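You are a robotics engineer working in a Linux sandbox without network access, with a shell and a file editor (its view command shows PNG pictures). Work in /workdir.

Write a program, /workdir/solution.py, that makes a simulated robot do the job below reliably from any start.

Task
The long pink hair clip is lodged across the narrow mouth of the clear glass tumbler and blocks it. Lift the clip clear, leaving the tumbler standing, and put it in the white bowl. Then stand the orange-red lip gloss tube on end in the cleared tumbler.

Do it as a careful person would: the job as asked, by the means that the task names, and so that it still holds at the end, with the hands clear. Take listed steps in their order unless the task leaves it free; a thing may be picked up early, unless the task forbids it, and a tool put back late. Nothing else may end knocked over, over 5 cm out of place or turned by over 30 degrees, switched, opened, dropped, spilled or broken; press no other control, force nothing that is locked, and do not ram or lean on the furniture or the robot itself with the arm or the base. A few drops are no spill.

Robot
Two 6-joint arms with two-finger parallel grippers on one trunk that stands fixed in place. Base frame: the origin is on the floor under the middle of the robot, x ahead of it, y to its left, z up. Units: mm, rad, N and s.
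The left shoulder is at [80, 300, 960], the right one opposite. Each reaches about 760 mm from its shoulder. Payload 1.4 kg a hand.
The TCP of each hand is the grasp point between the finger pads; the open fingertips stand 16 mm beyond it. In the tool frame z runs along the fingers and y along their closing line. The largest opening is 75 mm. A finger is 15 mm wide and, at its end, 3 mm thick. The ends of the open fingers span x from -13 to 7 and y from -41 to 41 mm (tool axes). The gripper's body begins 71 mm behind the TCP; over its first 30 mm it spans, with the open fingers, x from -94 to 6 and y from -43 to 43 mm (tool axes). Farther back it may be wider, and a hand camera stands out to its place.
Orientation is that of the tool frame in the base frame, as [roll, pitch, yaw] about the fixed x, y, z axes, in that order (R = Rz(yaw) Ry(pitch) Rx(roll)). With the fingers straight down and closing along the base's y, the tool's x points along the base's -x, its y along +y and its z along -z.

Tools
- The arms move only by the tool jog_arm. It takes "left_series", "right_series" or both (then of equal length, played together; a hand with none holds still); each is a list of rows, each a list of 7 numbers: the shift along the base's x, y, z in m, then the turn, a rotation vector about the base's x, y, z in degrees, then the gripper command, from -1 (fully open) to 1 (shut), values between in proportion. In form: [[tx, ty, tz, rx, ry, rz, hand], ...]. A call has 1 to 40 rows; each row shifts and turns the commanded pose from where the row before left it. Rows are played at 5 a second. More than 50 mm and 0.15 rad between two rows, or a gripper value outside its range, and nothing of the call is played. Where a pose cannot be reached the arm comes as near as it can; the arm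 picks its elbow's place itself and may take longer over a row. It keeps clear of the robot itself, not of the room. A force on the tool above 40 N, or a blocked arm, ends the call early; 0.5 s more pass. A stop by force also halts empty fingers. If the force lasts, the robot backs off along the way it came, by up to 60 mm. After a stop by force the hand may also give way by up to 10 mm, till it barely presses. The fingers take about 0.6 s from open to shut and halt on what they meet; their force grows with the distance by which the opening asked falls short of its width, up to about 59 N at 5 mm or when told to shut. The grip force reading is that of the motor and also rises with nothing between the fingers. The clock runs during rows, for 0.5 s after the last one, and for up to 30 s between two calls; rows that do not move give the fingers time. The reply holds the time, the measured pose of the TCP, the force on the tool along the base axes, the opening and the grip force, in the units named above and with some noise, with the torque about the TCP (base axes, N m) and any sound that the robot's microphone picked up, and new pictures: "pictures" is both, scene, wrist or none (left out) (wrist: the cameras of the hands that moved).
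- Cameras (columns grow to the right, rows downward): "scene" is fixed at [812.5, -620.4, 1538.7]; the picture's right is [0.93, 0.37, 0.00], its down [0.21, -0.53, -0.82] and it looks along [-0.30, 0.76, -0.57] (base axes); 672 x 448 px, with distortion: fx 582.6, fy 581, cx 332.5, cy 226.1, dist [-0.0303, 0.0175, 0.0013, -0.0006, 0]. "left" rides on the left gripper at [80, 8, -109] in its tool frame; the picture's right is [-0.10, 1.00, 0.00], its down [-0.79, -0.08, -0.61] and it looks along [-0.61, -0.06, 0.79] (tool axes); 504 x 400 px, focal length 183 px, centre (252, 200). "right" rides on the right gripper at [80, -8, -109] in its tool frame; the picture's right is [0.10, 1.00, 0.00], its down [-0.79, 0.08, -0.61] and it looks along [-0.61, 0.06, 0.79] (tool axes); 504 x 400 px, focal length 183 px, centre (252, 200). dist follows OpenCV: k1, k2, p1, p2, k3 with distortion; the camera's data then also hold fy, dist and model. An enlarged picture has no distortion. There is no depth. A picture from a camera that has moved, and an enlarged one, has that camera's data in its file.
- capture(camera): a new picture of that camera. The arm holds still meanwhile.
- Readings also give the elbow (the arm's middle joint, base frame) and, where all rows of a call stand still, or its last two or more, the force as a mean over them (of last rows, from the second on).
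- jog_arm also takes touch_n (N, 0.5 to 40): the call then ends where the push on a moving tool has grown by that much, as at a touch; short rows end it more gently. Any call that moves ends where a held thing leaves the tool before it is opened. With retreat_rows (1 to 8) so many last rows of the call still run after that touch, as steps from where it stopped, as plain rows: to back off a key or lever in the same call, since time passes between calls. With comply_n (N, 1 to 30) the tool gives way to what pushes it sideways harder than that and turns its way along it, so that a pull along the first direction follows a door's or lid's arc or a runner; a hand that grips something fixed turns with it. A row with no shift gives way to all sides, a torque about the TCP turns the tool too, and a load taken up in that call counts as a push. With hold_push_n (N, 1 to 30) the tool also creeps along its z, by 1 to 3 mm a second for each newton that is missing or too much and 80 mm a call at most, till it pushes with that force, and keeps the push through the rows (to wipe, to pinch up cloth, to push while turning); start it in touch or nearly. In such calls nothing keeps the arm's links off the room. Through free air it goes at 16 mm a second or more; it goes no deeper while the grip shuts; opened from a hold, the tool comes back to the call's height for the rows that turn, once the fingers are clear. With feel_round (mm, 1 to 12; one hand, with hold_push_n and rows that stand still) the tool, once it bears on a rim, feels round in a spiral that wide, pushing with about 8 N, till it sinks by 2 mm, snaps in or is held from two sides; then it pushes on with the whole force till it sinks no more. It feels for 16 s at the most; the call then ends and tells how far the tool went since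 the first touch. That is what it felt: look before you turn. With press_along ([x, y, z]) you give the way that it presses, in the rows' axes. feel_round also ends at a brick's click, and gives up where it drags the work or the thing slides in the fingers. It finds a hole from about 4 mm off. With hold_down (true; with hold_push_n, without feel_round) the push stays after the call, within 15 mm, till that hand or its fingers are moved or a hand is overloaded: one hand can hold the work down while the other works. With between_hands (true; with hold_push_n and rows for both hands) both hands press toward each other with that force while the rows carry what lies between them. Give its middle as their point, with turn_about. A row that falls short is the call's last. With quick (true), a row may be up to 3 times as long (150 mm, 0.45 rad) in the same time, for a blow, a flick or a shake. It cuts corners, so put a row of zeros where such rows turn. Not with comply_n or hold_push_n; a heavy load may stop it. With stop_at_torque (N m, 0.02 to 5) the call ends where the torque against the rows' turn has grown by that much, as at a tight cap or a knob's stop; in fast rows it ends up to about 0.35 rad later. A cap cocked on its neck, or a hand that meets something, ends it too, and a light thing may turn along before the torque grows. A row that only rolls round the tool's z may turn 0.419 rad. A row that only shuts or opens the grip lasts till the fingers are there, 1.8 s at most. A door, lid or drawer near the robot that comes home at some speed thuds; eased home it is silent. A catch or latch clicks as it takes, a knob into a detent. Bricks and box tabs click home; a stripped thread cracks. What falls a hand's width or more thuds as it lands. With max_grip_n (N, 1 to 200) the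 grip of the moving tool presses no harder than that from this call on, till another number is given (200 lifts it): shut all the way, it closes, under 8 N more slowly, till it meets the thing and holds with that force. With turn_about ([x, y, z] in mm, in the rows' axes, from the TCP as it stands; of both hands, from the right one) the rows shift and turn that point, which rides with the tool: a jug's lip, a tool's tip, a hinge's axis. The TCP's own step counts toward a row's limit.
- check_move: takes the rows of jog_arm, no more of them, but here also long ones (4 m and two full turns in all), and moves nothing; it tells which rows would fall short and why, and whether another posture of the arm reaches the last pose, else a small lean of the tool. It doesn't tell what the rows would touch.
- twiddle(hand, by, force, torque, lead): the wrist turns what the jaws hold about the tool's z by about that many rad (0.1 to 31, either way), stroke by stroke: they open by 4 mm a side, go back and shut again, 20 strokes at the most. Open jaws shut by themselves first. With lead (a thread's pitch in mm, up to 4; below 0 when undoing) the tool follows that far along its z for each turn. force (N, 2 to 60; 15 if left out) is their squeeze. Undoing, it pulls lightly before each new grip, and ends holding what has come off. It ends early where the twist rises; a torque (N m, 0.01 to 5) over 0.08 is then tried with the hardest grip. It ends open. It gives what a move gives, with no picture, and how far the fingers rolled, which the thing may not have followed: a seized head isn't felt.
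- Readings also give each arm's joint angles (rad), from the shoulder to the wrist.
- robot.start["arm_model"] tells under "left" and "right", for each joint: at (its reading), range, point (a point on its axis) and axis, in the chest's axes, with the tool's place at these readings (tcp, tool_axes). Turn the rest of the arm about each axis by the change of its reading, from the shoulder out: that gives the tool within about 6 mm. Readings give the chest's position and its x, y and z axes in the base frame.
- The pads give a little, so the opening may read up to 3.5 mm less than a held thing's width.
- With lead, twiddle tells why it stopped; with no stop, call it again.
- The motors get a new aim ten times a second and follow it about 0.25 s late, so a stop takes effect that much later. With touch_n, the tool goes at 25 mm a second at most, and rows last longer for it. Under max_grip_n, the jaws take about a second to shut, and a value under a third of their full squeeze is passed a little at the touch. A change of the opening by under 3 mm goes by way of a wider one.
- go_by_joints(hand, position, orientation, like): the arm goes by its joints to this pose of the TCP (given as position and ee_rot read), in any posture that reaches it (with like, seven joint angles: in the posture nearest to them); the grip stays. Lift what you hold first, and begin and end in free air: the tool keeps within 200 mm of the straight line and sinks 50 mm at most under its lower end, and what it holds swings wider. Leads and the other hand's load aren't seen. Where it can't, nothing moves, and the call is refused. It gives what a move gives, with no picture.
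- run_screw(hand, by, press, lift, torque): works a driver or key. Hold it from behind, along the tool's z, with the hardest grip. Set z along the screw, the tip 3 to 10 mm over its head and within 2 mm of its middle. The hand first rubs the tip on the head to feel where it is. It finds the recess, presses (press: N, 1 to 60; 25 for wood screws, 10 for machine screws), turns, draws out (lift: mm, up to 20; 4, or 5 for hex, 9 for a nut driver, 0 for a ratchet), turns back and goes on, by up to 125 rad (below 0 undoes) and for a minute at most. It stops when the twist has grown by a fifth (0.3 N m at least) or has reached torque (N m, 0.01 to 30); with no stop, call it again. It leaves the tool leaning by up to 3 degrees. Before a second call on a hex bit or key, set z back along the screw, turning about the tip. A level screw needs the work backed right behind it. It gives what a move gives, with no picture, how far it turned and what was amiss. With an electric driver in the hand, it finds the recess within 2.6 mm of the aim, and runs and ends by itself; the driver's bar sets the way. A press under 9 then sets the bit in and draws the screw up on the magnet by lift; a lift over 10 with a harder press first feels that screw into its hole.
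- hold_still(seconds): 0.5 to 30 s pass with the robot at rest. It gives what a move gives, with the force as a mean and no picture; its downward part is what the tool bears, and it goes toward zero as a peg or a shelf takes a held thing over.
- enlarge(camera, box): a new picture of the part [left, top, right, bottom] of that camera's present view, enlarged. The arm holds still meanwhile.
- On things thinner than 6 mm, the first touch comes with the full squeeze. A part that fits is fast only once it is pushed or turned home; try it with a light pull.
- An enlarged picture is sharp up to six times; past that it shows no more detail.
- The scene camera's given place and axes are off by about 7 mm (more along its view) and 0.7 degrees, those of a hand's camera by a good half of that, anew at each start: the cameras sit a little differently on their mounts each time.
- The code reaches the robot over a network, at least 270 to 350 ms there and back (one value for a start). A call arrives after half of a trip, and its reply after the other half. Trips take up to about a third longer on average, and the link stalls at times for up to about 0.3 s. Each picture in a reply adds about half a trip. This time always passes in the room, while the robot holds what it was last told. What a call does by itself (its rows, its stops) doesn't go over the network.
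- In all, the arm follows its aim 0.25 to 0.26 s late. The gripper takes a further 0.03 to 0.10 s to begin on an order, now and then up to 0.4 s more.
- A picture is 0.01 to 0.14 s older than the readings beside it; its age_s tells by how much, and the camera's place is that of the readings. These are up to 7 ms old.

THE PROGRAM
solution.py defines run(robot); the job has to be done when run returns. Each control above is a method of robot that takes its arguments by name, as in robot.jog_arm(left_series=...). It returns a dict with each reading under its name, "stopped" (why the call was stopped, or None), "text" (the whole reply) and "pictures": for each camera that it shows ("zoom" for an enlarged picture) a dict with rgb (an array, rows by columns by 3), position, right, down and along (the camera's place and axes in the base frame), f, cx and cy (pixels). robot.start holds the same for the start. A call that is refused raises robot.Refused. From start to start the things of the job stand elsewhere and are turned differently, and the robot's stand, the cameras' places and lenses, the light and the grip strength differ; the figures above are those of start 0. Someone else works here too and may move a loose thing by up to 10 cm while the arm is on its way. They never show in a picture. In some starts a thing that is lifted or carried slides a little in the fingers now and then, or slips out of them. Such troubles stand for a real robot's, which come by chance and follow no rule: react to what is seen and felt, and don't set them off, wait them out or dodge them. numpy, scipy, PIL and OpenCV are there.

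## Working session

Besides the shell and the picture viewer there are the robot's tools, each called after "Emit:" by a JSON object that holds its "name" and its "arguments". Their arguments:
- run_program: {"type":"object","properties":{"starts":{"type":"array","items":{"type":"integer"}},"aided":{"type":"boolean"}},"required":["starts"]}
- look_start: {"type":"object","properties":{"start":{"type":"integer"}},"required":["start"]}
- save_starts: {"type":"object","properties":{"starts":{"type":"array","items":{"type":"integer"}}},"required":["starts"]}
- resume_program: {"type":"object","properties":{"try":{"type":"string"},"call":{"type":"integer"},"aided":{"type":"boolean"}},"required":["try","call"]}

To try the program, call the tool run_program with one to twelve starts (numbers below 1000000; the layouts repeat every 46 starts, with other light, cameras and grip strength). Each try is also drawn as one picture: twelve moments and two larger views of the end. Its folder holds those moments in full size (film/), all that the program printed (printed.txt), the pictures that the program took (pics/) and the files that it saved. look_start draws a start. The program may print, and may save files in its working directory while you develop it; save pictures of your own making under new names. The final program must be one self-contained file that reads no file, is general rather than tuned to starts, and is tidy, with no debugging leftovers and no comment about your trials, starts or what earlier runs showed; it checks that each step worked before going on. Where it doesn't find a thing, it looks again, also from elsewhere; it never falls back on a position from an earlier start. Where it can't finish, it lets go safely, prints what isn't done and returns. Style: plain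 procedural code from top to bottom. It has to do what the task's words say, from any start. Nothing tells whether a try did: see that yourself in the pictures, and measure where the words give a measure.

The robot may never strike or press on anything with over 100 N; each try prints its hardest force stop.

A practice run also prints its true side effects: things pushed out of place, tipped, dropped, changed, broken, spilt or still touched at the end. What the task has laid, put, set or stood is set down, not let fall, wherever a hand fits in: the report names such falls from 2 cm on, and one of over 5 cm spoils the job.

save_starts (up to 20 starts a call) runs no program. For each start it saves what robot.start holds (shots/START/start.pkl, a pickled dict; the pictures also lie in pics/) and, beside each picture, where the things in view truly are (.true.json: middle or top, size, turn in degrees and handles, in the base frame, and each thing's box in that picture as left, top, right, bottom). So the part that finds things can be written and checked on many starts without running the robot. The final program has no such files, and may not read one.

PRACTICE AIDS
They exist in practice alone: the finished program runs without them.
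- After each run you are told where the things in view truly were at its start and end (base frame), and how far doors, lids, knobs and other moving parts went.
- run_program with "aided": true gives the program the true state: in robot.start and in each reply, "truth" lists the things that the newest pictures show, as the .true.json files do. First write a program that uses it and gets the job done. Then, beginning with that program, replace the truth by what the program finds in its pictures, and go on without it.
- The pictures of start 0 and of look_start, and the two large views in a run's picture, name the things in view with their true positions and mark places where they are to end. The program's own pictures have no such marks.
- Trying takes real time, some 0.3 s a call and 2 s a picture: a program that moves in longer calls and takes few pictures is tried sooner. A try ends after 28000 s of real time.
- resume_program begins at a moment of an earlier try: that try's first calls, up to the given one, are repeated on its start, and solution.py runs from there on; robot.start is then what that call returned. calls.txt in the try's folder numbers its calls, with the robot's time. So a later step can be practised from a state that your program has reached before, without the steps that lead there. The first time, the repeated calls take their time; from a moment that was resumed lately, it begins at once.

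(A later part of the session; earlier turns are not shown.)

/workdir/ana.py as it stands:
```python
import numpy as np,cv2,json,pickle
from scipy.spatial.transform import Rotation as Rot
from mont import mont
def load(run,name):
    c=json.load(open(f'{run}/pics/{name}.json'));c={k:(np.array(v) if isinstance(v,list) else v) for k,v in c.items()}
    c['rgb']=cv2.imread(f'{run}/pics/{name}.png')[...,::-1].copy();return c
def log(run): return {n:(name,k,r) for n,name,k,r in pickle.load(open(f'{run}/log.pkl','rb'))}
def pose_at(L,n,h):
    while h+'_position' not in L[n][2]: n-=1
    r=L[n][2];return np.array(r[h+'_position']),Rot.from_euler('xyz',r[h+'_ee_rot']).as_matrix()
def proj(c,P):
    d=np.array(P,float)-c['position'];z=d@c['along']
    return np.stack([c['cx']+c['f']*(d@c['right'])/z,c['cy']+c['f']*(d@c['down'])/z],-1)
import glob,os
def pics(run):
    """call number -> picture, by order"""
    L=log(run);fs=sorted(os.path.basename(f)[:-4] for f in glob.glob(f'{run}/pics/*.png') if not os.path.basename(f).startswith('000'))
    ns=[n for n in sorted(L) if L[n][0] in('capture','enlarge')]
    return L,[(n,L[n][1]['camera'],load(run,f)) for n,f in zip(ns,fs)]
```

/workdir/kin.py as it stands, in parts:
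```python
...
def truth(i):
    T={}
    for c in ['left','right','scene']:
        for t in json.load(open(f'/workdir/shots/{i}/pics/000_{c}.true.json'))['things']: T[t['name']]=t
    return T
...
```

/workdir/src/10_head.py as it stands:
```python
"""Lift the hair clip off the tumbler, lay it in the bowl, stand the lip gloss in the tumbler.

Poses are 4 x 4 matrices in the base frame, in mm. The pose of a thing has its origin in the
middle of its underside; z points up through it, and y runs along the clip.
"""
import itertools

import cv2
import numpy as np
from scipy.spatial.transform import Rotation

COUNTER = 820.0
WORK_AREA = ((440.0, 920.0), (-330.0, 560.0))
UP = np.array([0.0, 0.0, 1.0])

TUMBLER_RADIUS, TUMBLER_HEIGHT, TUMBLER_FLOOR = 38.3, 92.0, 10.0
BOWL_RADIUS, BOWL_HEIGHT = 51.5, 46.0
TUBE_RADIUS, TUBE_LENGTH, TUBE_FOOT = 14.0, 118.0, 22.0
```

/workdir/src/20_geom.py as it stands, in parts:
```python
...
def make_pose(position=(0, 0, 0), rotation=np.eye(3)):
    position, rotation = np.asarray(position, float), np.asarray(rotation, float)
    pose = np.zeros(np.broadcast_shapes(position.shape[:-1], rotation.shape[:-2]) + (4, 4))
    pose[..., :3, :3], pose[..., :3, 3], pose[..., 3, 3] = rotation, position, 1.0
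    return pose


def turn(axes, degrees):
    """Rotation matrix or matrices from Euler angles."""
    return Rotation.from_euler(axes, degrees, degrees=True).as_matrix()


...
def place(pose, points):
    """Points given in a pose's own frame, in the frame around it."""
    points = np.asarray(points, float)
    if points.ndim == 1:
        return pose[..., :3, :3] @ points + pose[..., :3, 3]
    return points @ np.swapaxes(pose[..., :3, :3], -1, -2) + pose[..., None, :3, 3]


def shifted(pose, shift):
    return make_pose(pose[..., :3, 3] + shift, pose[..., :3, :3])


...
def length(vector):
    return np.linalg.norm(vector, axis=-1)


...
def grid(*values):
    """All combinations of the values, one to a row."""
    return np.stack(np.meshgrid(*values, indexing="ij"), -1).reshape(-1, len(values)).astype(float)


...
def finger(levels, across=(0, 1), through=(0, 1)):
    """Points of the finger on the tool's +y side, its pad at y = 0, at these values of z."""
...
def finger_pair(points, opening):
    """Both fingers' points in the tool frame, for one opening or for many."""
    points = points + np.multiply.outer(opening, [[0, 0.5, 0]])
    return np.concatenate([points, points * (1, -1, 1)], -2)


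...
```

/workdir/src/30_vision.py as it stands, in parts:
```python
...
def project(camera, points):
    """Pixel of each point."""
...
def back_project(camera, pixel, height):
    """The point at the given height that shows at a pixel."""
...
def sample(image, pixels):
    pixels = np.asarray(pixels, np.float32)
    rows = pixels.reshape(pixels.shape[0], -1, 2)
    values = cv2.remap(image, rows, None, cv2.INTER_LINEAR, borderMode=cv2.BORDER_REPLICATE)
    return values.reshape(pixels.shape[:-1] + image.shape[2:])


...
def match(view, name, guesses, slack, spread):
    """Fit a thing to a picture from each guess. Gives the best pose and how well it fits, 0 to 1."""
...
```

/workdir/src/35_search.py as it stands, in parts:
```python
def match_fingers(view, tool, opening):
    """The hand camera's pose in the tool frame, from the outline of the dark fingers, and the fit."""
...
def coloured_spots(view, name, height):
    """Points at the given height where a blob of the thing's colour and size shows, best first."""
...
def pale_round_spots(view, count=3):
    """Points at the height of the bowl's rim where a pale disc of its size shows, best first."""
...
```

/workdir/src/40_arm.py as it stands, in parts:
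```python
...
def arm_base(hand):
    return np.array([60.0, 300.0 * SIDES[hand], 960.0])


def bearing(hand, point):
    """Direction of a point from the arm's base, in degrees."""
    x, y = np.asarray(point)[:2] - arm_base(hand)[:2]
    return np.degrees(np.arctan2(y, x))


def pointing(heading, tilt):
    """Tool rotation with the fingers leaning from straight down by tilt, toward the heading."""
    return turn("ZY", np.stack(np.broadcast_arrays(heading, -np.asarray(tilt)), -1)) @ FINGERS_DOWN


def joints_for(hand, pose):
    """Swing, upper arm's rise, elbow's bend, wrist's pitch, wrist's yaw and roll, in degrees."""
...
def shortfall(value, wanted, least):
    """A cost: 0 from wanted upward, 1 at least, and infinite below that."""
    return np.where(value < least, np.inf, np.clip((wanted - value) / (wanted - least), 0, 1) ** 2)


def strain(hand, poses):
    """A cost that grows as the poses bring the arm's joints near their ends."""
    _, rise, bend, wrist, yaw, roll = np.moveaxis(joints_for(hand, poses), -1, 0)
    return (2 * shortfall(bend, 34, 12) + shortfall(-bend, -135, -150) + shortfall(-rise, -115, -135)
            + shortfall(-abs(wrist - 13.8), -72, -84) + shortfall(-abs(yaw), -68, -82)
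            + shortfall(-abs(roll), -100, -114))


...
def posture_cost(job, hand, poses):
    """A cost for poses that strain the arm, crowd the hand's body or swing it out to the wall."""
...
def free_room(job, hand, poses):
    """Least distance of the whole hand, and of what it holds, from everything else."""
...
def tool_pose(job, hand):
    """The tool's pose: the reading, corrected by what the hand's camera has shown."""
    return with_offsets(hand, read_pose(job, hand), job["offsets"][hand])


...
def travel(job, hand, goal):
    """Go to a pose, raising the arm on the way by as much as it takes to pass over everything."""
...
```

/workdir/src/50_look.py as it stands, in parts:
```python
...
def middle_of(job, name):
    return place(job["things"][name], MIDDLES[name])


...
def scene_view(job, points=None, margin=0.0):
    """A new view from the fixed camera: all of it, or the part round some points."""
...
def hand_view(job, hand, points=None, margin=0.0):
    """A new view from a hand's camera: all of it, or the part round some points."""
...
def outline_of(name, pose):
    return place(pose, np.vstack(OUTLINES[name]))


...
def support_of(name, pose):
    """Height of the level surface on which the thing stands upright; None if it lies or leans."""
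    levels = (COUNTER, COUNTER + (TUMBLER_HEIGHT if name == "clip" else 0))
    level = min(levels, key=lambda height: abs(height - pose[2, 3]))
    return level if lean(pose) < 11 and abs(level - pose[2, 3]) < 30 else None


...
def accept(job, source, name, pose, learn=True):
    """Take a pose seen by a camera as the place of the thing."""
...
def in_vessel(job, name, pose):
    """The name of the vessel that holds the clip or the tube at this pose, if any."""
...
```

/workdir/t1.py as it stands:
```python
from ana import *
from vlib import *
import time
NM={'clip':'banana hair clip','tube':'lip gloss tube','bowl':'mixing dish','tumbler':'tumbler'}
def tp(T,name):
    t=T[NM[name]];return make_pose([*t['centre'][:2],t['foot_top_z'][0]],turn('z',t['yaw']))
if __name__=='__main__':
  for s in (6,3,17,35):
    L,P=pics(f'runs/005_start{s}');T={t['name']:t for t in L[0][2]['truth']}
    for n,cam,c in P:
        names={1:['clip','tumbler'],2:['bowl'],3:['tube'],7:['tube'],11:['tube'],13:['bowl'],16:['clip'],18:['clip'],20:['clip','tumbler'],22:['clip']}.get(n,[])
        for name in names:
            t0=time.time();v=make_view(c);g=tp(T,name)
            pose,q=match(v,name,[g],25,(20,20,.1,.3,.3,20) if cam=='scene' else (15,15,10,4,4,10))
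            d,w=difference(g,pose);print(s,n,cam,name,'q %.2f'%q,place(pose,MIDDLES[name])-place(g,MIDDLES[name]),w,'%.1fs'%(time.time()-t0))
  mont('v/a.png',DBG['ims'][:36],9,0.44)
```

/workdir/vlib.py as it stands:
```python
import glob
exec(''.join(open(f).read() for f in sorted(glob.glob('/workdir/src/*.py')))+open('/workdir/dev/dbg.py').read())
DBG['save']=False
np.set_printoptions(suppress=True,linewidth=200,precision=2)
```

View /workdir/v/a.png

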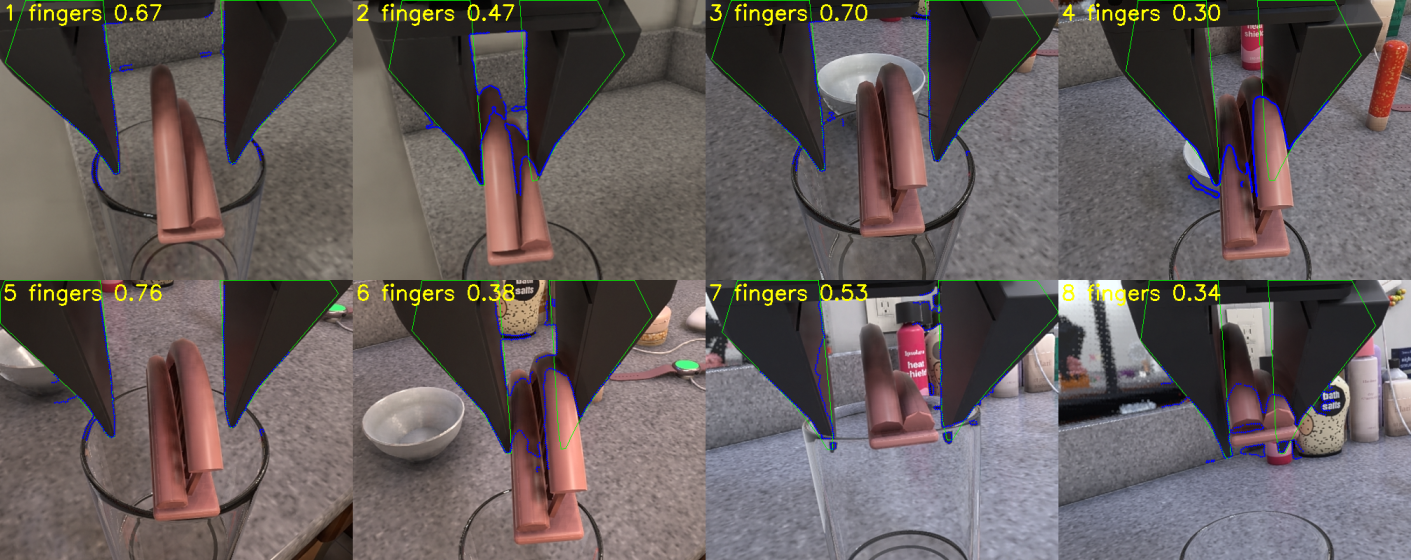

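```bash
cd /workdir && cat > src/55_find.py <<'E'
# ---------------------------------------------------------------- finding

FAIR_FIT = {"clip": 0.55, "tube": 0.6, "bowl": 0.45, "tumbler": 0.33}


def view_from(job, source, points=None, margin=0.0):
    if source == "scene":
        return scene_view(job, points, margin)
    return hand_view(job, source, points, margin)


def look(job, source, name, slack, learn=True):
    """Look for a thing within slack mm of where it is thought to be. True if it is there."""
    pose = job["things"][name]
    level = support_of(name, pose) if not in_vessel(job, name, pose) else None
    wide = max(3.0, slack / 2)
    if source != "scene":
        spread = (wide, wide, min(wide, 12), *((4, 4, 10) if learn or level is None else (2, 2, 3)))
    elif level is None:
        spread = (wide, wide, 1, 4, 4, 10)
    else:
        pose, spread = shifted(pose, UP * (level - pose[2, 3])), (wide, wide, 0.1, 0.3, 0.3, 20)
    view = view_from(job, source, outline_of(name, pose), slack + 8)
    if view is None:
        return False
    pose, quality = match(view, name, [pose], slack, spread)
    if quality >= FAIR_FIT[name]:
        accept(job, source, name, pose, learn)
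    return quality >= FAIR_FIT[name]


def attitudes(job, name, view, pixel):
    """Ways in which a thing seen at a pixel may rest, as height of the support, pitch and roll."""
    ways = {"clip": [(TUMBLER_HEIGHT, 0, 0), (0, 0, 0), (0, 0, 92), (0, 0, -105)],
            "tube": [(0, 0, 0), (0, 90, 0)]}[name]
    for vessel, floor, pitch in (("bowl", BOWL_FLOOR + 6, 25), ("tumbler", TUMBLER_FLOOR, 62)):
        if vessel in job["things"]:
            axis = job["things"][vessel][:2, 3]
            if length(back_project(view, pixel, COUNTER + floor + 35)[:2] - axis) < 50:
                if name == "clip":
                    ways += [(floor, *way) for way in grid((-pitch, pitch), (0, 90, -90, 180))]
                else:
                    ways = [(floor, 0, 0), (floor, 85 - pitch, 0)] + ways
    return ways


def foot_first(view, pose):
    """A lying tube's pose, turned end for end if its beige foot shows at the other end."""
    turned = pose @ make_pose((0, 0, TUBE_LENGTH + TUBE_FOOT), turn("x", 180))
    feet = [project(view, place(each, grid((-4, 4), (-4, 4), (5, 9, 13)))) for each in (pose, turned)]
    beige = [np.median(sample(view["saturation"], foot)) for foot in feet]
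    return pose if beige[0] >= beige[1] else turned


def identify(job, view, name, spot, height_spread):
    """The pose of a thing that shows at a spot, however it rests there, and how well it fits."""
    middle = np.array(MIDDLES[name])
    if name not in SOLIDS:
        tipping = 0.3 * height_spread
        return match(view, name, [make_pose(spot - middle)], 125 if name == "tumbler" else 30,
                     (60, 60, height_spread, tipping, tipping, 20))
    pixel, best = project(view, spot), (None, 0.0)
    for floor, pitch, roll in attitudes(job, name, view, pixel):
        rotation = turn("XY", (pitch, roll))
        height = COUNTER + floor - ((SOLIDS[name] - middle) @ rotation[2]).min()
        headings = [0] if name == "tube" and pitch == 0 else range(0, 360, 30)
        guesses = [make_pose(back_project(view, pixel, height) - each @ middle, each)
                   for each in (turn("z", heading) @ rotation for heading in headings)]
        tipping = 8 if pitch or roll else 0.3 * height_spread
        spread = (20, 20, height_spread, tipping, tipping, 20)
        pose, quality = match(view, name, guesses, 75, spread)
        if name == "tube" and pitch == 90:
            pose, quality = match(view, name, [foot_first(view, pose)], 15, spread)
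        if quality > best[1] + 0.05:
            best = (pose, quality)
        if quality > 0.8:
            break
    return best


def search(job, source, name):
    """Search all that a camera shows for a thing. True if it is found."""
    if name == "tumbler":
        known = [job["things"][each][:2, 3] for each in ("tumbler", "clip") if each in job["things"]]
        spots = [np.r_[spot, COUNTER + MIDDLES[name][2]] for spot in known]
    elif name == "bowl":
        spots = pale_round_spots(view_from(job, source))
    else:
        spots = coloured_spots(view_from(job, source), name, COUNTER + 60)[:3]
    for spot in spots:
        view = view_from(job, source, spot[None], 165 if name == "tumbler" else 85)
        if view is not None:
            pose, quality = identify(job, view, name, spot, 0.5 if source == "scene" else 12)
            if quality >= FAIR_FIT[name]:
                accept(job, source, name, pose)
                return True
    return False


def take_viewpoint(job, hand, point, distance=190):
    """Bring a hand's camera to look down on a point, past what the hand holds. False if it can't."""
    asides = (-0.5, 0.5) if job["held"][hand] else (0,)
    heading, tilt, away, aside = grid(np.arange(-40, 41, 20), np.arange(0, 61, 5),
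                                      distance + np.arange(0, 481, 20), asides).T
    rotation = pointing(bearing(hand, point) + heading, tilt)
    sight = np.column_stack([np.full(len(aside), -0.25), aside, np.ones(len(aside))])
    sight = job["mounts"][hand][:3, 3] + sight * (away / length(sight))[:, None]
    poses = make_pose(point - (rotation @ sight[..., None])[..., 0], rotation)
    cost = (posture_cost(job, hand, poses) + away / 120 + abs(tilt - 30) / 40 + abs(heading) / 60
            + shortfall(poses[:, 2, 3], COUNTER + 175, COUNTER + 150))
    fine = np.isfinite(cost)
    cost[fine] += 3 * shortfall(free_room(job, hand, poses[fine]), 45, 20)
    return bool(np.isfinite(cost.min())) and travel(job, hand, poses[cost.argmin()])


def find(job, name):
    """Find a thing with the fixed camera or else, from several places, with a hand's."""
    if search(job, "scene", name):
        return
    last_seen = [middle_of(job, each) for each in (name, "clip") if each in job["things"]][:1]
    for point in last_seen + list(grid([640], (220, 0, -200, 400), [COUNTER + 50])):
        hand = "left" if point[1] > -60 else "right"
        if take_viewpoint(job, hand, point, 290):
            if search(job, hand, name) or search(job, "scene", name):
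                return
    raise RuntimeError(f"the {name} is nowhere to be seen")


def inspect(job, hand, name):
    """Take a close look at a thing with the hand that is to work on it."""
    for _ in range(3):
        before = middle_of(job, name)
        take_viewpoint(job, hand, before)
        seasoned = any(sighting["source"] == hand for sighting in job["sightings"])
        if look(job, hand, name, 28 if seasoned else 55):
            return
        if not search(job, hand, name):
            find(job, name)
        elif length(middle_of(job, name) - before) < 60:
            return
    raise RuntimeError(f"the {hand} hand's camera does not make out the {name}")


def calibrate_mount(job, hand):
    """Measure where a hand's camera sits, from its view of the empty fingers."""
    for tilt in (5, 15, -5):
        job["opening"][hand] = 46.0
        travel(job, hand, make_pose((420, 300 * SIDES[hand], COUNTER + 200), pointing(0, tilt)))
        view = hand_view(job, hand, finger_pair(finger((15.5, -25)), 46.0), 10)
        mount, quality = match_fingers(view, tool_pose(job, hand), job["reading"][hand + "_grip_width"])
        debug(job, "mount", hand, mount[:3, 3], quality)  # DEBUG
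        if quality > 0.5:
            job["mounts"][hand] = mount
            break
    job["ready"].add(hand)


def still_there(job, hand, name):
    """Whether a vessel stands where it did, by the first camera that can see it."""
    def seen_by(source, slack):
        before = job["things"][name]
        seen = look(job, source, name, slack, learn=False)
        moved = length(job["things"][name][:2, 3] - before[:2, 3]) > 11
        if source != hand and not moved:
            job["things"][name] = before
        return seen, moved

    for source, slack in ((hand, 14), ("scene", 14), ("scene", 125)):
        seen, moved = seen_by(source, slack)
        if seen:
            return not moved
    return None


E
cat > src/60_plan.py <<'E'
# ---------------------------------------------------------------- planning

APPROACH, PLAY = 55.0, 20.0


def list_grips(name):
    """Ways to hold a thing across its length: tool poses in its frame, widths and costs."""
    if name == "clip":
        options = grid(np.arange(-180, 180, 15), np.arange(-85, 86, 10), np.arange(-36, 37, 12),
                       (0, 180), (-22, -11, 0, 11, 22), (6, 11, 18))
        options = options[(options[:, 2] == 0) | (options[:, 5] == 18) & (abs(options[:, 0]) <= 60)]
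        around, pitch, skew, flip, along, bite = options.T
        off_flat = abs((around + 90) % 180 - 90)
        cost = (np.minimum((off_flat / 25) ** 2, 3 + ((90 - off_flat) / 25) ** 2) + (skew / 20) ** 2
                + (along / 22) ** 2 + (18 - bite) / 4)
        bar = make_pose(MIDDLES[name])
    else:
        around, pitch, skew, flip, along, bite = grid(np.arange(-180, 180, 10), np.arange(-60, 61, 5),
                                                      [0], (0, 180), (65, 92, 100), (9, 16)).T
        cost = abs(along - 100) / 30 + (16 - bite) / 5
        bar = make_pose(rotation=turn("x", 90))
    frame = turn("YZ", np.column_stack([around, skew]))
    rotation = turn("x", pitch[:, None]) @ pointing(90 + flip, 0)
    pad = np.array([2.0, 0.0, 6.0 if name == "clip" else 0.0])
    overhang = -(rotation[:, 2] @ (finger([15.5]) - pad).T).min(1)
    position = (np.outer(along, (0, 1, 0)) + frame[..., 2] * (overhang - bite)[:, None]
                - frame @ rotation @ pad)
    poses = bar @ make_pose(position, frame @ rotation)

    x, y, z = np.moveaxis(place(np.linalg.inv(poses), SOLIDS[name]), -1, 0)
    between = (x < 12) & (z < 20) & (x > z - 45)
    low, high = np.where(between, y, 0).min(1), np.where(between, y, 0).max(1)
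    poses = shifted(poses, poses[:, :3, 1] * ((low + high) / 2)[:, None])
    fits = (high - low < WIDEST - 12) & (z.min(1) > -64)
    return poses[fits], (high - low)[fits], cost[fits]


def way_out(poses):
    """The direction in which open fingers leave a thing: back and up, between their pads."""
    x, z = np.minimum(poses[..., 2, 0], 0), np.minimum(poses[..., 2, 2] - 0.6, -0.1)
    way = poses[..., :3, 0] * x[..., None] + poses[..., :3, 2] * z[..., None]
    return way / length(way)[..., None]


def hoist_for(job, name, pose):
    """How far a thing has to rise from this pose to be clear of what is round it."""
    vessel = in_vessel(job, name, pose)
    if vessel is None:
        return 35.0
    return middle_of(job, vessel)[2] + 22 - place(pose, SOLIDS[name])[:, 2].min()


def station_cost(job, hand, name, poses, widths, hoists, base):
    """Base plus the cost of taking or leaving a thing with the tool at each of these poses."""
    widths, hoists = (np.broadcast_to(each, poses.shape[:-2]) for each in (widths, hoists))
    cost = base + strain(hand, poses)
    fine = np.isfinite(cost)
    raised = shifted(poses[fine], np.outer(hoists[fine], UP))
    backed = shifted(poses[fine], APPROACH * way_out(poses[fine]))
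    cost[fine] += (strain(hand, raised) + posture_cost(job, hand, backed)) / 2
    fine = np.isfinite(cost)
    cost[fine] += posture_cost(job, hand, poses[fine]) - strain(hand, poses[fine])
    fine = np.argwhere(np.isfinite(cost))
    for some in np.array_split(fine, len(fine) // 2000 + 1):
        some = tuple(some.T)
        points = place(poses[some], finger_pair(FINGER_POINTS, np.minimum(widths[some] + PLAY, WIDEST)))
        cost[some] += (4 * shortfall(gap(job, points, (name, "counter")), 8, 1)
                       + shortfall(points[..., 2].min(-1) - COUNTER, 4, 1))
    return cost


def turned_round(poses, name, spots, step):
    """The poses with their middles over each of the spots, turned about the vertical in steps."""
    centred = shifted(poses, -place(poses, MIDDLES[name]) * (1, 1, 0))
    frames = make_pose(np.asarray(spots)[:, None] * (1, 1, 0),
                       turn("z", np.arange(0, 360, step)[:, None]))
    return (frames.reshape(-1, 4, 4) @ centred[:, None]).reshape(-1, 4, 4)


def bowl_rests():
    """Poses in which the clip, slanting and rolled, lies as deep as it can in a bowl at the origin."""
    (radii, heights), half = WALLS["bowl"][0].T, WALLS["bowl"][1]
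    offsets, rests = grid(np.arange(-12, 13, 2), np.arange(-16, 17, 2), [0]), []
    for way in grid((-36, -28, -20, 20, 28, 36), np.arange(-100, 101, 20)):
        rotation = turn("XY", way)
        points = (SOLIDS["clip"] - MIDDLES["clip"]) @ rotation.T + offsets[:, None]
        needed = (np.interp(length(points[..., :2]) + half + 1, radii, heights) + half
                  - points[..., 2]).max(1)
        middle = offsets[needed.argmin()] + UP * needed.min()
        rests.append(make_pose(middle - rotation @ MIDDLES["clip"], rotation))
    return np.array(rests)


def final_poses(job, name):
    """Poses in which the clip may be left in the bowl, or the tube in the tumbler, with costs."""
    vessel = job["things"][GOALS[name]][:3, 3]
    if name == "tube":
        rests = make_pose(UP * TUMBLER_FLOOR)[None]
    else:
        rests = bowl_rests()
    poses = (make_pose(vessel, turn("z", np.arange(0, 360, 10)[:, None])) @ rests[:, None])
    poses = poses.reshape(-1, 4, 4)
    height = place(poses, MIDDLES[name])[:, 2]
    return poses, (height - height.min()) / 8 + 1.5 * abs(poses[:, 2, 0])


def hoists_for(job, name, poses):
    return np.array([hoist_for(job, name, pose) for pose in poses])


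def plan_transfer(job, name, start, targets, target_costs, breadth=60):
    """The cheapest hand, grip and target for carrying a thing from one pose to one of several."""
    grips, widths, grip_costs = job["grips"][name]
    hoists, best = hoists_for(job, name, targets), {"cost": np.inf}
    for hand in SIDES:
        taking = station_cost(job, hand, name, start @ grips, widths, hoist_for(job, name, start),
                              grip_costs)
        order = np.argsort(taking)[:np.isfinite(taking).sum()]
        for some in np.array_split(order, len(order) // breadth + 1):
            if len(some) == 0 or taking[some[0]] + target_costs.min() >= best["cost"]:
                break
            total = station_cost(job, hand, name, targets @ grips[some, None], widths[some, None],
                                 hoists, taking[some, None] + target_costs)
            row, column = np.unravel_index(total.argmin(), total.shape)
            if total[row, column] < best["cost"]:
                best = {"cost": total[row, column], "hand": hand, "grip": grips[some[row]],
                        "width": widths[some[row]], "target": targets[column]}
    return best


E
python3 - <<'E'
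import re
p='/workdir/src/10_head.py';s=open(p).read()
s=s.replace("BOWL_RADIUS, BOWL_HEIGHT = 51.5, 46.0","BOWL_RADIUS, BOWL_HEIGHT, BOWL_FLOOR = 51.5, 46.0, 5.0")
s=s.replace("14.0, 118.0, 22.0\n","14.0, 118.0, 22.0\nGOALS = {\"clip\": \"bowl\", \"tube\": \"tumbler\"}\n")
open(p,'w').write(s)
E
cat > t6.py <<'E'
from t1 import *
from kin import truth
import sys
t0=time.time();G={n:list_grips(n) for n in SOLIDS};print([len(g[0]) for g in G.values()],time.time()-t0)
R=bowl_rests();print(place(R,MIDDLES['clip'])[:,2].reshape(6,-1))
def mk(i):
    T=truth(i)
    job={'grips':G,'things':{n:tp(T,n) for n in NM if NM[n] in T},'offsets':{h:np.zeros(6) for h in SIDES},'held':dict.fromkeys(SIDES),'reading':{}}
    job['things'].setdefault('tube',make_pose((690,-70,820)))
    for h in SIDES: job['reading'].update({h+'_position':[300,400*SIDES[h]*3,1030],h+'_ee_rot':[np.pi,0,np.pi],h+'_grip_width':46})
    return job
def desc(h,P):
    j=joints_for(h,P);return 'tilt %3.0f side %3.0f bend %3.0f'%(np.degrees(np.arccos(-P[2,2])),np.degrees(np.arcsin(P[2,1])),j[2])
if __name__=='__main__':
  for i in map(int,sys.argv[2:]) if sys.argv[2:] else range(40):
    job=mk(i);name=sys.argv[1]
    if name=='tube': del job['things']['clip']
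    t0=time.time();st=job['things'][name];p=plan_transfer(job,name,st,*final_poses(job,name))
    if np.isfinite(p['cost']):
        g=p['grip'];print(i,p['hand'],'%.1f w%.0f'%(p['cost'],p['width']),g[:3,3].round(),'skew %.0f'%np.degrees(np.arcsin(g[1,1])),desc(p['hand'],st@g),'|',desc(p['hand'],p['target']@g),np.degrees(np.arcsin(p['target'][2,:2])).round(),'%.0fs'%(time.time()-t0))
    else: print(i,'none','%.0fs'%(time.time()-t0))
E
timeout 550 python3 t6.py clip 0 1 2 3 4 9 13 16
```

```text
[21348, 9168] 0.44053077697753906
[[38.62 42.47 45.04 46.02 45.29 42.95 45.29 46.02 45.04 42.47 38.62]
 [36.48 40.23 43.54 44.05 43.97 41.41 43.97 44.05 43.54 40.23 38.69]
 [39.96 43.41 47.31 48.07 47.71 44.98 47.71 48.07 47.31 43.45 41.33]
 [39.96 43.6  47.31 48.07 47.71 44.98 47.71 48.07 47.39 44.43 40.42]
 [36.69 40.28 43.54 44.05 43.97 41.41 43.97 44.05 43.54 40.82 36.95]
 [38.62 42.47 45.04 46.02 45.29 42.95 45.29 46.02 45.04 42.47 38.85]]
0 left 2.1 w22 [ 0. -5.  9.] skew 0 tilt  65 side   0 bend  40 | tilt  37 side   0 bend  43 [  0. -28.] 1s
1 left 4.4 w26 [-3. 28. 27.] skew 0 tilt  94 side  30 bend  99 | tilt  58 side  24 bend  38 [ 0. 36.] 1s
2 left 0.6 w22 [-0.  3. 12.] skew -0 tilt  45 side   0 bend  79 | tilt  17 side   0 bend  47 [ 0. 28.] 1s
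3 left 0.9 w22 [-0. -1. 13.] skew 0 tilt  25 side   0 bend  55 | tilt  53 side   0 bend  35 [ 0. 28.] 1s
4 left 7.7 w14 [  3. -17.  27.] skew -0 tilt  95 side  15 bend  87 | tilt  67 side  13 bend  39 [  0. -28.] 1s
9 left 6.2 w35 [-2. -9. 19.] skew -0 tilt  45 side  30 bend  41 | tilt  56 side  -9 bend  42 [-37. -20.] 1s
13 left 13.1 w62 [ 3. 21. 16.] skew 36 tilt  63 side -44 bend  57 | tilt  66 side -27 bend  35 [ 0. 20.] 0s
16 none 0s
```

```bash
cd /workdir && cat > t7.py <<'E'
from t6 import *
for i in (16,13,32,24):
    job=mk(i);st=job['things']['clip'];print(i,'robot side x',np.linalg.inv(st)[:2]@np.r_[arm_base('left'),1])
    o=grid(np.arange(-70,71,10),np.arange(-88,89,4),np.arange(-60,61,5),(0,180),(-30,-15,0,15,30))
    around,pitch,skew,flip,along=o.T
    frame=turn("YZ",np.column_stack([around,skew]));rotation=turn("x",pitch[:,None])@pointing(90+flip,0)
    P=st@make_pose(np.outer(along,(0,1,0))+[0,0,16]-frame@rotation@[2,0,10],frame@rotation)
    ok=np.isfinite(strain('left',P))
    for a in range(0,71,10):
        m=ok&(abs(around)==a)
        if m.any():
            s=abs(skew[m]).min();k=m&(abs(skew)==s);print('  a',a,'skew',s,'pitch',pitch[k].min(),pitch[k].max(),set(along[k].tolist()))
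E
python3 t7.py | tail -n +8
```

```text
16 robot side x [ 686.76 -273.74]
  a 0 skew 30.0 pitch 88.0 88.0 {-30.0}
  a 10 skew 30.0 pitch 76.0 88.0 {0.0, -15.0, -30.0}
  a 20 skew 25.0 pitch 72.0 84.0 {-15.0, -30.0}
  a 30 skew 20.0 pitch 64.0 80.0 {-15.0, -30.0}
  a 40 skew 15.0 pitch 48.0 76.0 {0.0, -15.0, -30.0}
  a 50 skew 5.0 pitch 20.0 64.0 {0.0, -15.0, -30.0}
  a 60 skew 0.0 pitch -12.0 64.0 {0.0, -30.0, 15.0, -15.0, 30.0}
  a 70 skew 0.0 pitch -24.0 72.0 {0.0, -30.0, 15.0, -15.0, 30.0}
13 robot side x [-656.21  -35.87]
  a 0 skew 20.0 pitch 88.0 88.0 {30.0}
  a 10 skew 20.0 pitch 80.0 88.0 {0.0, 30.0, 15.0}
  a 20 skew 20.0 pitch 64.0 88.0 {0.0, -30.0, 15.0, -15.0, 30.0}
  a 30 skew 15.0 pitch 40.0 80.0 {0.0, 30.0, 15.0}
  a 40 skew 0.0 pitch -32.0 44.0 {0.0, -30.0, 15.0, -15.0, 30.0}
  a 50 skew 0.0 pitch -52.0 60.0 {0.0, -30.0, 15.0, -15.0, 30.0}
  a 60 skew 0.0 pitch -60.0 68.0 {0.0, -30.0, 15.0, -15.0, 30.0}
  a 70 skew 0.0 pitch -64.0 72.0 {0.0, -30.0, 15.0, -15.0, 30.0}
32 robot side x [659.87 230.59]
  a 0 skew 20.0 pitch -88.0 -88.0 {0.0, -15.0, 30.0, 15.0}
  a 10 skew 15.0 pitch -88.0 -88.0 {30.0}
  a 20 skew 15.0 pitch -88.0 -72.0 {0.0, -30.0, 15.0, -15.0, 30.0}
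  a 30 skew 10.0 pitch -84.0 -64.0 {0.0, -30.0, 15.0, -15.0, 30.0}
  a 40 skew 5.0 pitch -80.0 -12.0 {0.0, -30.0, 15.0, -15.0, 30.0}
  a 50 skew 0.0 pitch -72.0 16.0 {0.0, -30.0, 15.0, -15.0, 30.0}
  a 60 skew 0.0 pitch -80.0 32.0 {0.0, -30.0, 15.0, -15.0, 30.0}
  a 70 skew 0.0 pitch -84.0 40.0 {0.0, -30.0, 15.0, -15.0, 30.0}
24 robot side x [ 602.9  -270.55]
  a 0 skew 5.0 pitch 84.0 88.0 {0.0, -30.0, 15.0, -15.0, 30.0}
  a 10 skew 0.0 pitch 88.0 88.0 {0.0, -15.0, 15.0}
  a 20 skew 0.0 pitch 80.0 88.0 {0.0, -30.0, 15.0, -15.0, 30.0}
  a 30 skew 0.0 pitch 16.0 88.0 {0.0, -30.0, 15.0, -15.0, 30.0}
  a 40 skew 0.0 pitch -12.0 88.0 {0.0, -30.0, 15.0, -15.0, 30.0}
  a 50 skew 0.0 pitch -16.0 88.0 {0.0, -30.0, 15.0, -15.0, 30.0}
  a 60 skew 0.0 pitch -24.0 88.0 {0.0, -30.0, 15.0, -15.0, 30.0}
  a 70 skew 0.0 pitch -28.0 88.0 {0.0, -30.0, 15.0, -15.0, 30.0}
```

```bash
cd /workdir && python3 - <<'E'
p='/workdir/src/60_plan.py';s=open(p).read()
a=s.index('APPROACH, PLAY');b=s.index('    frame = turn("YZ"')
s=s[:a]+'''APPROACH = 55.0


def list_grips(name):
    """Ways to hold a thing across its length: tool poses in its frame, openings and costs."""
    if name == "clip":
        sides = np.r_[np.arange(-52.5, 53, 7.5), 70, 90, 110, 135, 160, 180, 200, 225, 250, 270, 290]
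        options = grid(sides, np.arange(-85, 86, 10), np.arange(-21, 22, 7), (0, 180),
                       (-20, -10, 0, 10, 20), (4.5, -3.5))
        options = options[(options[:, 2] == 0) | (options[:, 5] > 0) & (options[:, 0] < 60)]
        around, pitch, skew, flip, along, past = options.T
        plate_edge = 14 * np.cos(np.radians(around)) - 11 * abs(np.sin(np.radians(around)))
        off_flat = abs((around + 90) % 180 - 90)
        bite, play = np.maximum(plate_edge, 2) + past, 22 - np.minimum(off_flat, 45) / 5
        cost = (np.minimum((off_flat / 25) ** 2, 4 + ((90 - off_flat) / 25) ** 2) + (skew / 14) ** 2
                + (along / 20) ** 2 + 2 * (past < 0) + 3 * (abs(around - 180) < 60))
        bar = make_pose(MIDDLES[name])
    else:
        around, pitch, skew, flip, along, bite = grid(np.arange(0, 360, 10), np.arange(-60, 61, 5),
                                                      [0], (0, 180), (65, 92, 100), (9, 16)).T
        play, cost = 26, abs(along - 100) / 30 + (16 - bite) / 5
        bar = make_pose(rotation=turn("x", 90))
'''+s[b:]
s=s.replace('''    fits = (high - low < WIDEST - 12) & (z.min(1) > -64)
    return poses[fits], (high - low)[fits], cost[fits]''','''    opening = high - low + play
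    fits = (opening < WIDEST) & (z.min(1) > -64)
    return poses[fits], opening[fits], cost[fits]''')
s=s.replace("np.minimum(widths[some] + PLAY, WIDEST)","widths[some]").replace("widths","openings").replace('"width"','"opening"')
open(p,'w').write(s)
E
sed -i "s/p\['width'\]/p['opening']/; /^R=bowl/d" t6.py; timeout 550 python3 t6.py clip; timeout 300 python3 t6.py tube
```

```text
[25560, 9168] 0.4755423069000244
0 left 2.6 w44 [ 0. -5.  8.] skew 0 tilt  65 side   0 bend  40 | tilt  45 side   0 bend  53 [  0. -20.] 1s
1 left 6.9 w51 [-5.  3. 26.] skew -0 tilt  52 side  30 bend  77 | tilt  66 side   9 bend  30 [-19. -20.] 4s
2 left 0.7 w44 [-0.  3. 11.] skew -0 tilt  45 side   0 bend  79 | tilt  17 side   0 bend  47 [ 0. 28.] 2s
3 left 0.9 w44 [-0. -1. 13.] skew 0 tilt  25 side   0 bend  55 | tilt  53 side   0 bend  35 [ 0. 28.] 1s
4 left 7.6 w42 [ 7. -3. 23.] skew 0 tilt  49 side  23 bend  72 | tilt  67 side -16 bend  29 [37. 20.] 4s
5 left 0.6 w44 [ 0.  1. 13.] skew -0 tilt  25 side   0 bend  64 | tilt  53 side   0 bend  61 [  0. -28.] 1s
6 left 0.7 w42 [ 2. -0. 14.] skew -0 tilt  17 side  -7 bend  61 | tilt  44 side  -7 bend  81 [  0. -28.] 1s
7 left 1.1 w44 [-0. -2. 12.] skew 0 tilt  35 side   0 bend  44 | tilt  55 side   0 bend  65 [ 0. 20.] 1s
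8 left 3.1 w47 [ -0. -12.  15.] skew 0 tilt  38 side -15 bend  83 | tilt  55 side   5 bend  30 [-19.  20.] 4s
9 left 3.6 w51 [-2.  1. 20.] skew -0 tilt  38 side  30 bend  38 | tilt  54 side   9 bend  43 [-18. -28.] 1s
10 left 3.8 w44 [-0. 15. 14.] skew -0 tilt  75 side   0 bend  29 | tilt  47 side   0 bend  53 [ 0. 28.] 1s
11 left 3.5 w42 [ 4.  2. 16.] skew -0 tilt  41 side -22 bend  46 | tilt  57 side  16 bend  35 [ 37. -20.] 2s
12 left 1.6 w44 [-0.  4. 10.] skew -0 tilt  55 side   0 bend  51 | tilt  35 side   0 bend  46 [ 0. 20.] 1s
13 left 7.7 w52 [-11.  -2.  28.] skew 0 tilt  55 side -45 bend  41 | tilt  63 side  -4 bend  34 [-35.  28.] 1s
14 left 1.1 w42 [ 2. -1. 14.] skew 0 tilt  26 side   8 bend  47 | tilt  53 side   7 bend  86 [ 0. 28.] 1s
15 left 8.4 w42 [ 7.  3. 23.] skew -0 tilt  49 side -22 bend  73 | tilt  67 side  16 bend  24 [ 37. -20.] 4s
16 none 0s
17 left 1.8 w42 [ 2. -2. 14.] skew 0 tilt  36 side   8 bend  84 | tilt  55 side   7 bend  30 [ 0. 20.] 2s
18 left 3.5 w42 [ 4.  2. 16.] skew -0 tilt  41 side -22 bend  52 | tilt  57 side  16 bend  35 [ 37. -20.] 2s
19 left 4.5 w42 [ 2. 15. 16.] skew -0 tilt  75 side  -7 bend 114 | tilt  55 side  -7 bend  32 [ 0. 20.] 3s
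20 left 0.7 w44 [-0. -1. 13.] skew 0 tilt  25 side   0 bend  56 | tilt  53 side   0 bend  38 [ 0. 28.] 1s
21 left 0.6 w44 [ 0.  1. 13.] skew -0 tilt  25 side   0 bend  65 | tilt  53 side   0 bend  70 [  0. -28.] 1s
22 left 0.9 w44 [-0. -1. 13.] skew 0 tilt  25 side   0 bend  39 | tilt  53 side   0 bend  67 [ 0. 28.] 1s
23 left 0.7 w44 [ 0. -3. 11.] skew 0 tilt  45 side   0 bend  57 | tilt  17 side   0 bend  55 [  0. -28.] 1s
24 left 4.5 w44 [ 7. -2. 19.] skew 0 tilt  49 side  38 bend  37 | tilt  57 side  16 bend  56 [19. 20.] 1s
25 left 0.7 w44 [-0. -1. 13.] skew 0 tilt  25 side   0 bend  41 | tilt  53 side   0 bend  53 [ 0. 28.] 1s
26 left 2.8 w49 [-1.  2. 17.] skew -0 tilt  41 side  22 bend  41 | tilt  55 side   2 bend  46 [-19. -20.] 1s
27 left 4.4 w42 [ 2. 15. 16.] skew -0 tilt  75 side  -7 bend  25 | tilt  39 side  -6 bend  50 [ 0. 36.] 1s
28 left 0.7 w44 [ 0.  1. 13.] skew -0 tilt  25 side   0 bend  51 | tilt  53 side   0 bend  39 [  0. -28.] 1s
29 left 2.5 w42 [ 4. -3. 15.] skew 0 tilt  49 side  23 bend  33 | tilt  31 side  21 bend  37 [  0. -20.] 1s
30 left 2.9 w42 [ 4.  2. 16.] skew -0 tilt  41 side -22 bend  36 | tilt  55 side  -2 bend  40 [ 19. -20.] 2s
31 left 0.6 w44 [-0. -1. 13.] skew 0 tilt  25 side   0 bend  71 | tilt  53 side   0 bend  82 [ 0. 28.] 1s
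32 left 7.9 w45 [13. -7. 25.] skew -0 tilt  60 side -45 bend  30 | tilt  26 side -22 bend  49 [18. 28.] 1s
33 left 2.9 w42 [ 5. -0. 17.] skew -0 tilt  33 side -30 bend  39 | tilt  44 side  -9 bend  46 [ 18. -28.] 1s
34 left 0.7 w44 [-0.  3. 11.] skew -0 tilt  45 side   0 bend  76 | tilt  17 side   0 bend  49 [ 0. 28.] 2s
35 left 1.1 w44 [-0.  3. 11.] skew -0 tilt  45 side   0 bend  47 | tilt  25 side   0 bend  42 [ 0. 20.] 1s
36 left 3.4 w51 [-2. -2. 19.] skew 0 tilt  45 side -30 bend  40 | tilt  56 side  -9 bend  57 [-19.  20.] 1s
37 left 0.8 w42 [ 2. -0. 14.] skew -0 tilt  17 side  -7 bend  50 | tilt  44 side  -7 bend  47 [  0. -28.] 1s
38 left 5.6 w42 [ 3.  2. 15.] skew -0 tilt  38 side -15 bend  68 | tilt  64 side -33 bend  35 [-19. -20.] 7s
39 left 1.2 w42 [ 2.  2. 14.] skew -0 tilt  36 side  -7 bend  45 | tilt  55 side  -7 bend  46 [  0. -20.] 1s
[25560, 9168] 0.35028982162475586
0 left 0.8 w53 [ -0.   0. 102.] skew -60 tilt  80 side   0 bend  41 | tilt  80 side   0 bend  56 [0. 0.] 0s
1 left 2.1 w53 [  6.  -3. 102.] skew -60 tilt  80 side   0 bend  25 | tilt  80 side   0 bend  87 [0. 0.] 0s
2 left 0.0 w52 [ -0.   0. 102.] skew -70 tilt  80 side   0 bend  39 | tilt  80 side   0 bend 100 [0. 0.] 0s
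3 left 0.0 w52 [ -0.   0. 102.] skew -70 tilt  80 side   0 bend  39 | tilt  80 side   0 bend 109 [0. 0.] 0s
4 left 0.0 w52 [ -0.   0. 102.] skew -70 tilt  80 side   0 bend  39 | tilt  80 side   0 bend 102 [0. 0.] 0s
5 right 0.0 w54 [ -0.  -0. 102.] skew -40 tilt  70 side   0 bend  50 | tilt  70 side   0 bend  55 [0. 0.] 0s
6 left 0.0 w52 [ -0.   0. 102.] skew -70 tilt  80 side   0 bend  39 | tilt  80 side   0 bend 113 [0. 0.] 0s
7 left 0.0 w52 [ -0.   0. 102.] skew -70 tilt  80 side   0 bend  39 | tilt  80 side   0 bend 104 [0. 0.] 0s
8 left 0.0 w52 [ -0.   0. 102.] skew -70 tilt  80 side   0 bend  39 | tilt  80 side   0 bend 111 [0. 0.] 0s
9 left 0.0 w52 [ -0.   0. 102.] skew -70 tilt  80 side   0 bend  39 | tilt  80 side   0 bend  62 [0. 0.] 0s
10 right 4.0 w54 [  5.   4. 102.] skew -50 tilt  85 side   0 bend  75 | tilt  85 side   0 bend  34 [0. 0.] 0s
11 left 2.1 w53 [  6.  -3. 102.] skew -60 tilt  80 side   0 bend  25 | tilt  80 side   0 bend  90 [0. 0.] 0s
12 right 0.0 w53 [ -0.  -0. 102.] skew -30 tilt  80 side   0 bend  51 | tilt  80 side   0 bend  51 [0. 0.] 0s
13 none 0s
14 left 2.1 w53 [  6.  -3. 102.] skew -60 tilt  80 side   0 bend  25 | tilt  80 side   0 bend 107 [0. 0.] 0s
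15 left 1.0 w53 [ -0.   0. 102.] skew -60 tilt  80 side   0 bend  24 | tilt  80 side   0 bend  94 [0. 0.] 0s
16 none 0s
17 left 0.0 w54 [ -0.   0. 102.] skew -80 tilt  75 side   0 bend  44 | tilt  75 side   0 bend 106 [0. 0.] 0s
18 left 0.0 w52 [ -0.   0. 102.] skew -70 tilt  80 side   0 bend  39 | tilt  80 side   0 bend  82 [0. 0.] 0s
19 right 0.0 w53 [ -0.  -0. 102.] skew -60 tilt  75 side   0 bend  40 | tilt  75 side   0 bend  50 [0. 0.] 0s
20 left 0.0 w54 [ -0.   0. 102.] skew -80 tilt  75 side   0 bend  44 | tilt  75 side   0 bend 109 [0. 0.] 0s
21 left 0.0 w52 [ -0.   0. 102.] skew -70 tilt  80 side   0 bend  39 | tilt  80 side   0 bend 109 [0. 0.] 0s
22 left 0.1 w54 [ -0.   0. 102.] skew -80 tilt  80 side   0 bend  32 | tilt  80 side   0 bend  98 [0. 0.] 0s
23 left 0.0 w52 [ -0.   0. 102.] skew -70 tilt  80 side   0 bend  39 | tilt  80 side   0 bend  93 [0. 0.] 0s
24 left 2.7 w53 [ -0.   0. 102.] skew -60 tilt  85 side   0 bend  26 | tilt  85 side   0 bend  53 [0. 0.] 0s
25 left 2.2 w52 [ -0.   0. 102.] skew -70 tilt  80 side   0 bend  23 | tilt  80 side   0 bend 107 [0. 0.] 0s
26 left 0.0 w52 [ -0.   0. 102.] skew -70 tilt  80 side   0 bend  39 | tilt  80 side   0 bend  67 [0. 0.] 0s
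27 none 0s
28 right 0.0 w54 [ -0.  -0. 102.] skew -40 tilt  75 side   0 bend  53 | tilt  75 side   0 bend  59 [0. 0.] 0s
29 none 0s
30 none 0s
31 left 0.0 w52 [ -0.   0. 102.] skew -70 tilt  80 side   0 bend  39 | tilt  80 side   0 bend 121 [0. 0.] 0s
32 none 0s
33 none 0s
34 left 0.0 w54 [ -0.   0. 102.] skew -80 tilt  75 side   0 bend  44 | tilt  75 side   0 bend 104 [0. 0.] 0s
35 left 0.2 w54 [ -0.   0. 102.] skew -80 tilt  80 side   0 bend  32 | tilt  80 side   0 bend  64 [0. 0.] 0s
36 left 0.0 w54 [ -0.   0. 102.] skew -80 tilt  75 side   0 bend  44 | tilt  75 side   0 bend  55 [0. 0.] 0s
37 left 0.0 w52 [ -0.   0. 102.] skew -70 tilt  80 side   0 bend  39 | tilt  80 side   0 bend 104 [0. 0.] 0s
38 left 0.0 w52 [ -0.   0. 102.] skew -70 tilt  80 side   0 bend  39 | tilt  80 side   0 bend 109 [0. 0.] 0s
39 right 0.0 w54 [ -0.  -0. 102.] skew -40 tilt  80 side   0 bend  61 | tilt  80 side   0 bend  46 [0. 0.] 0s
```

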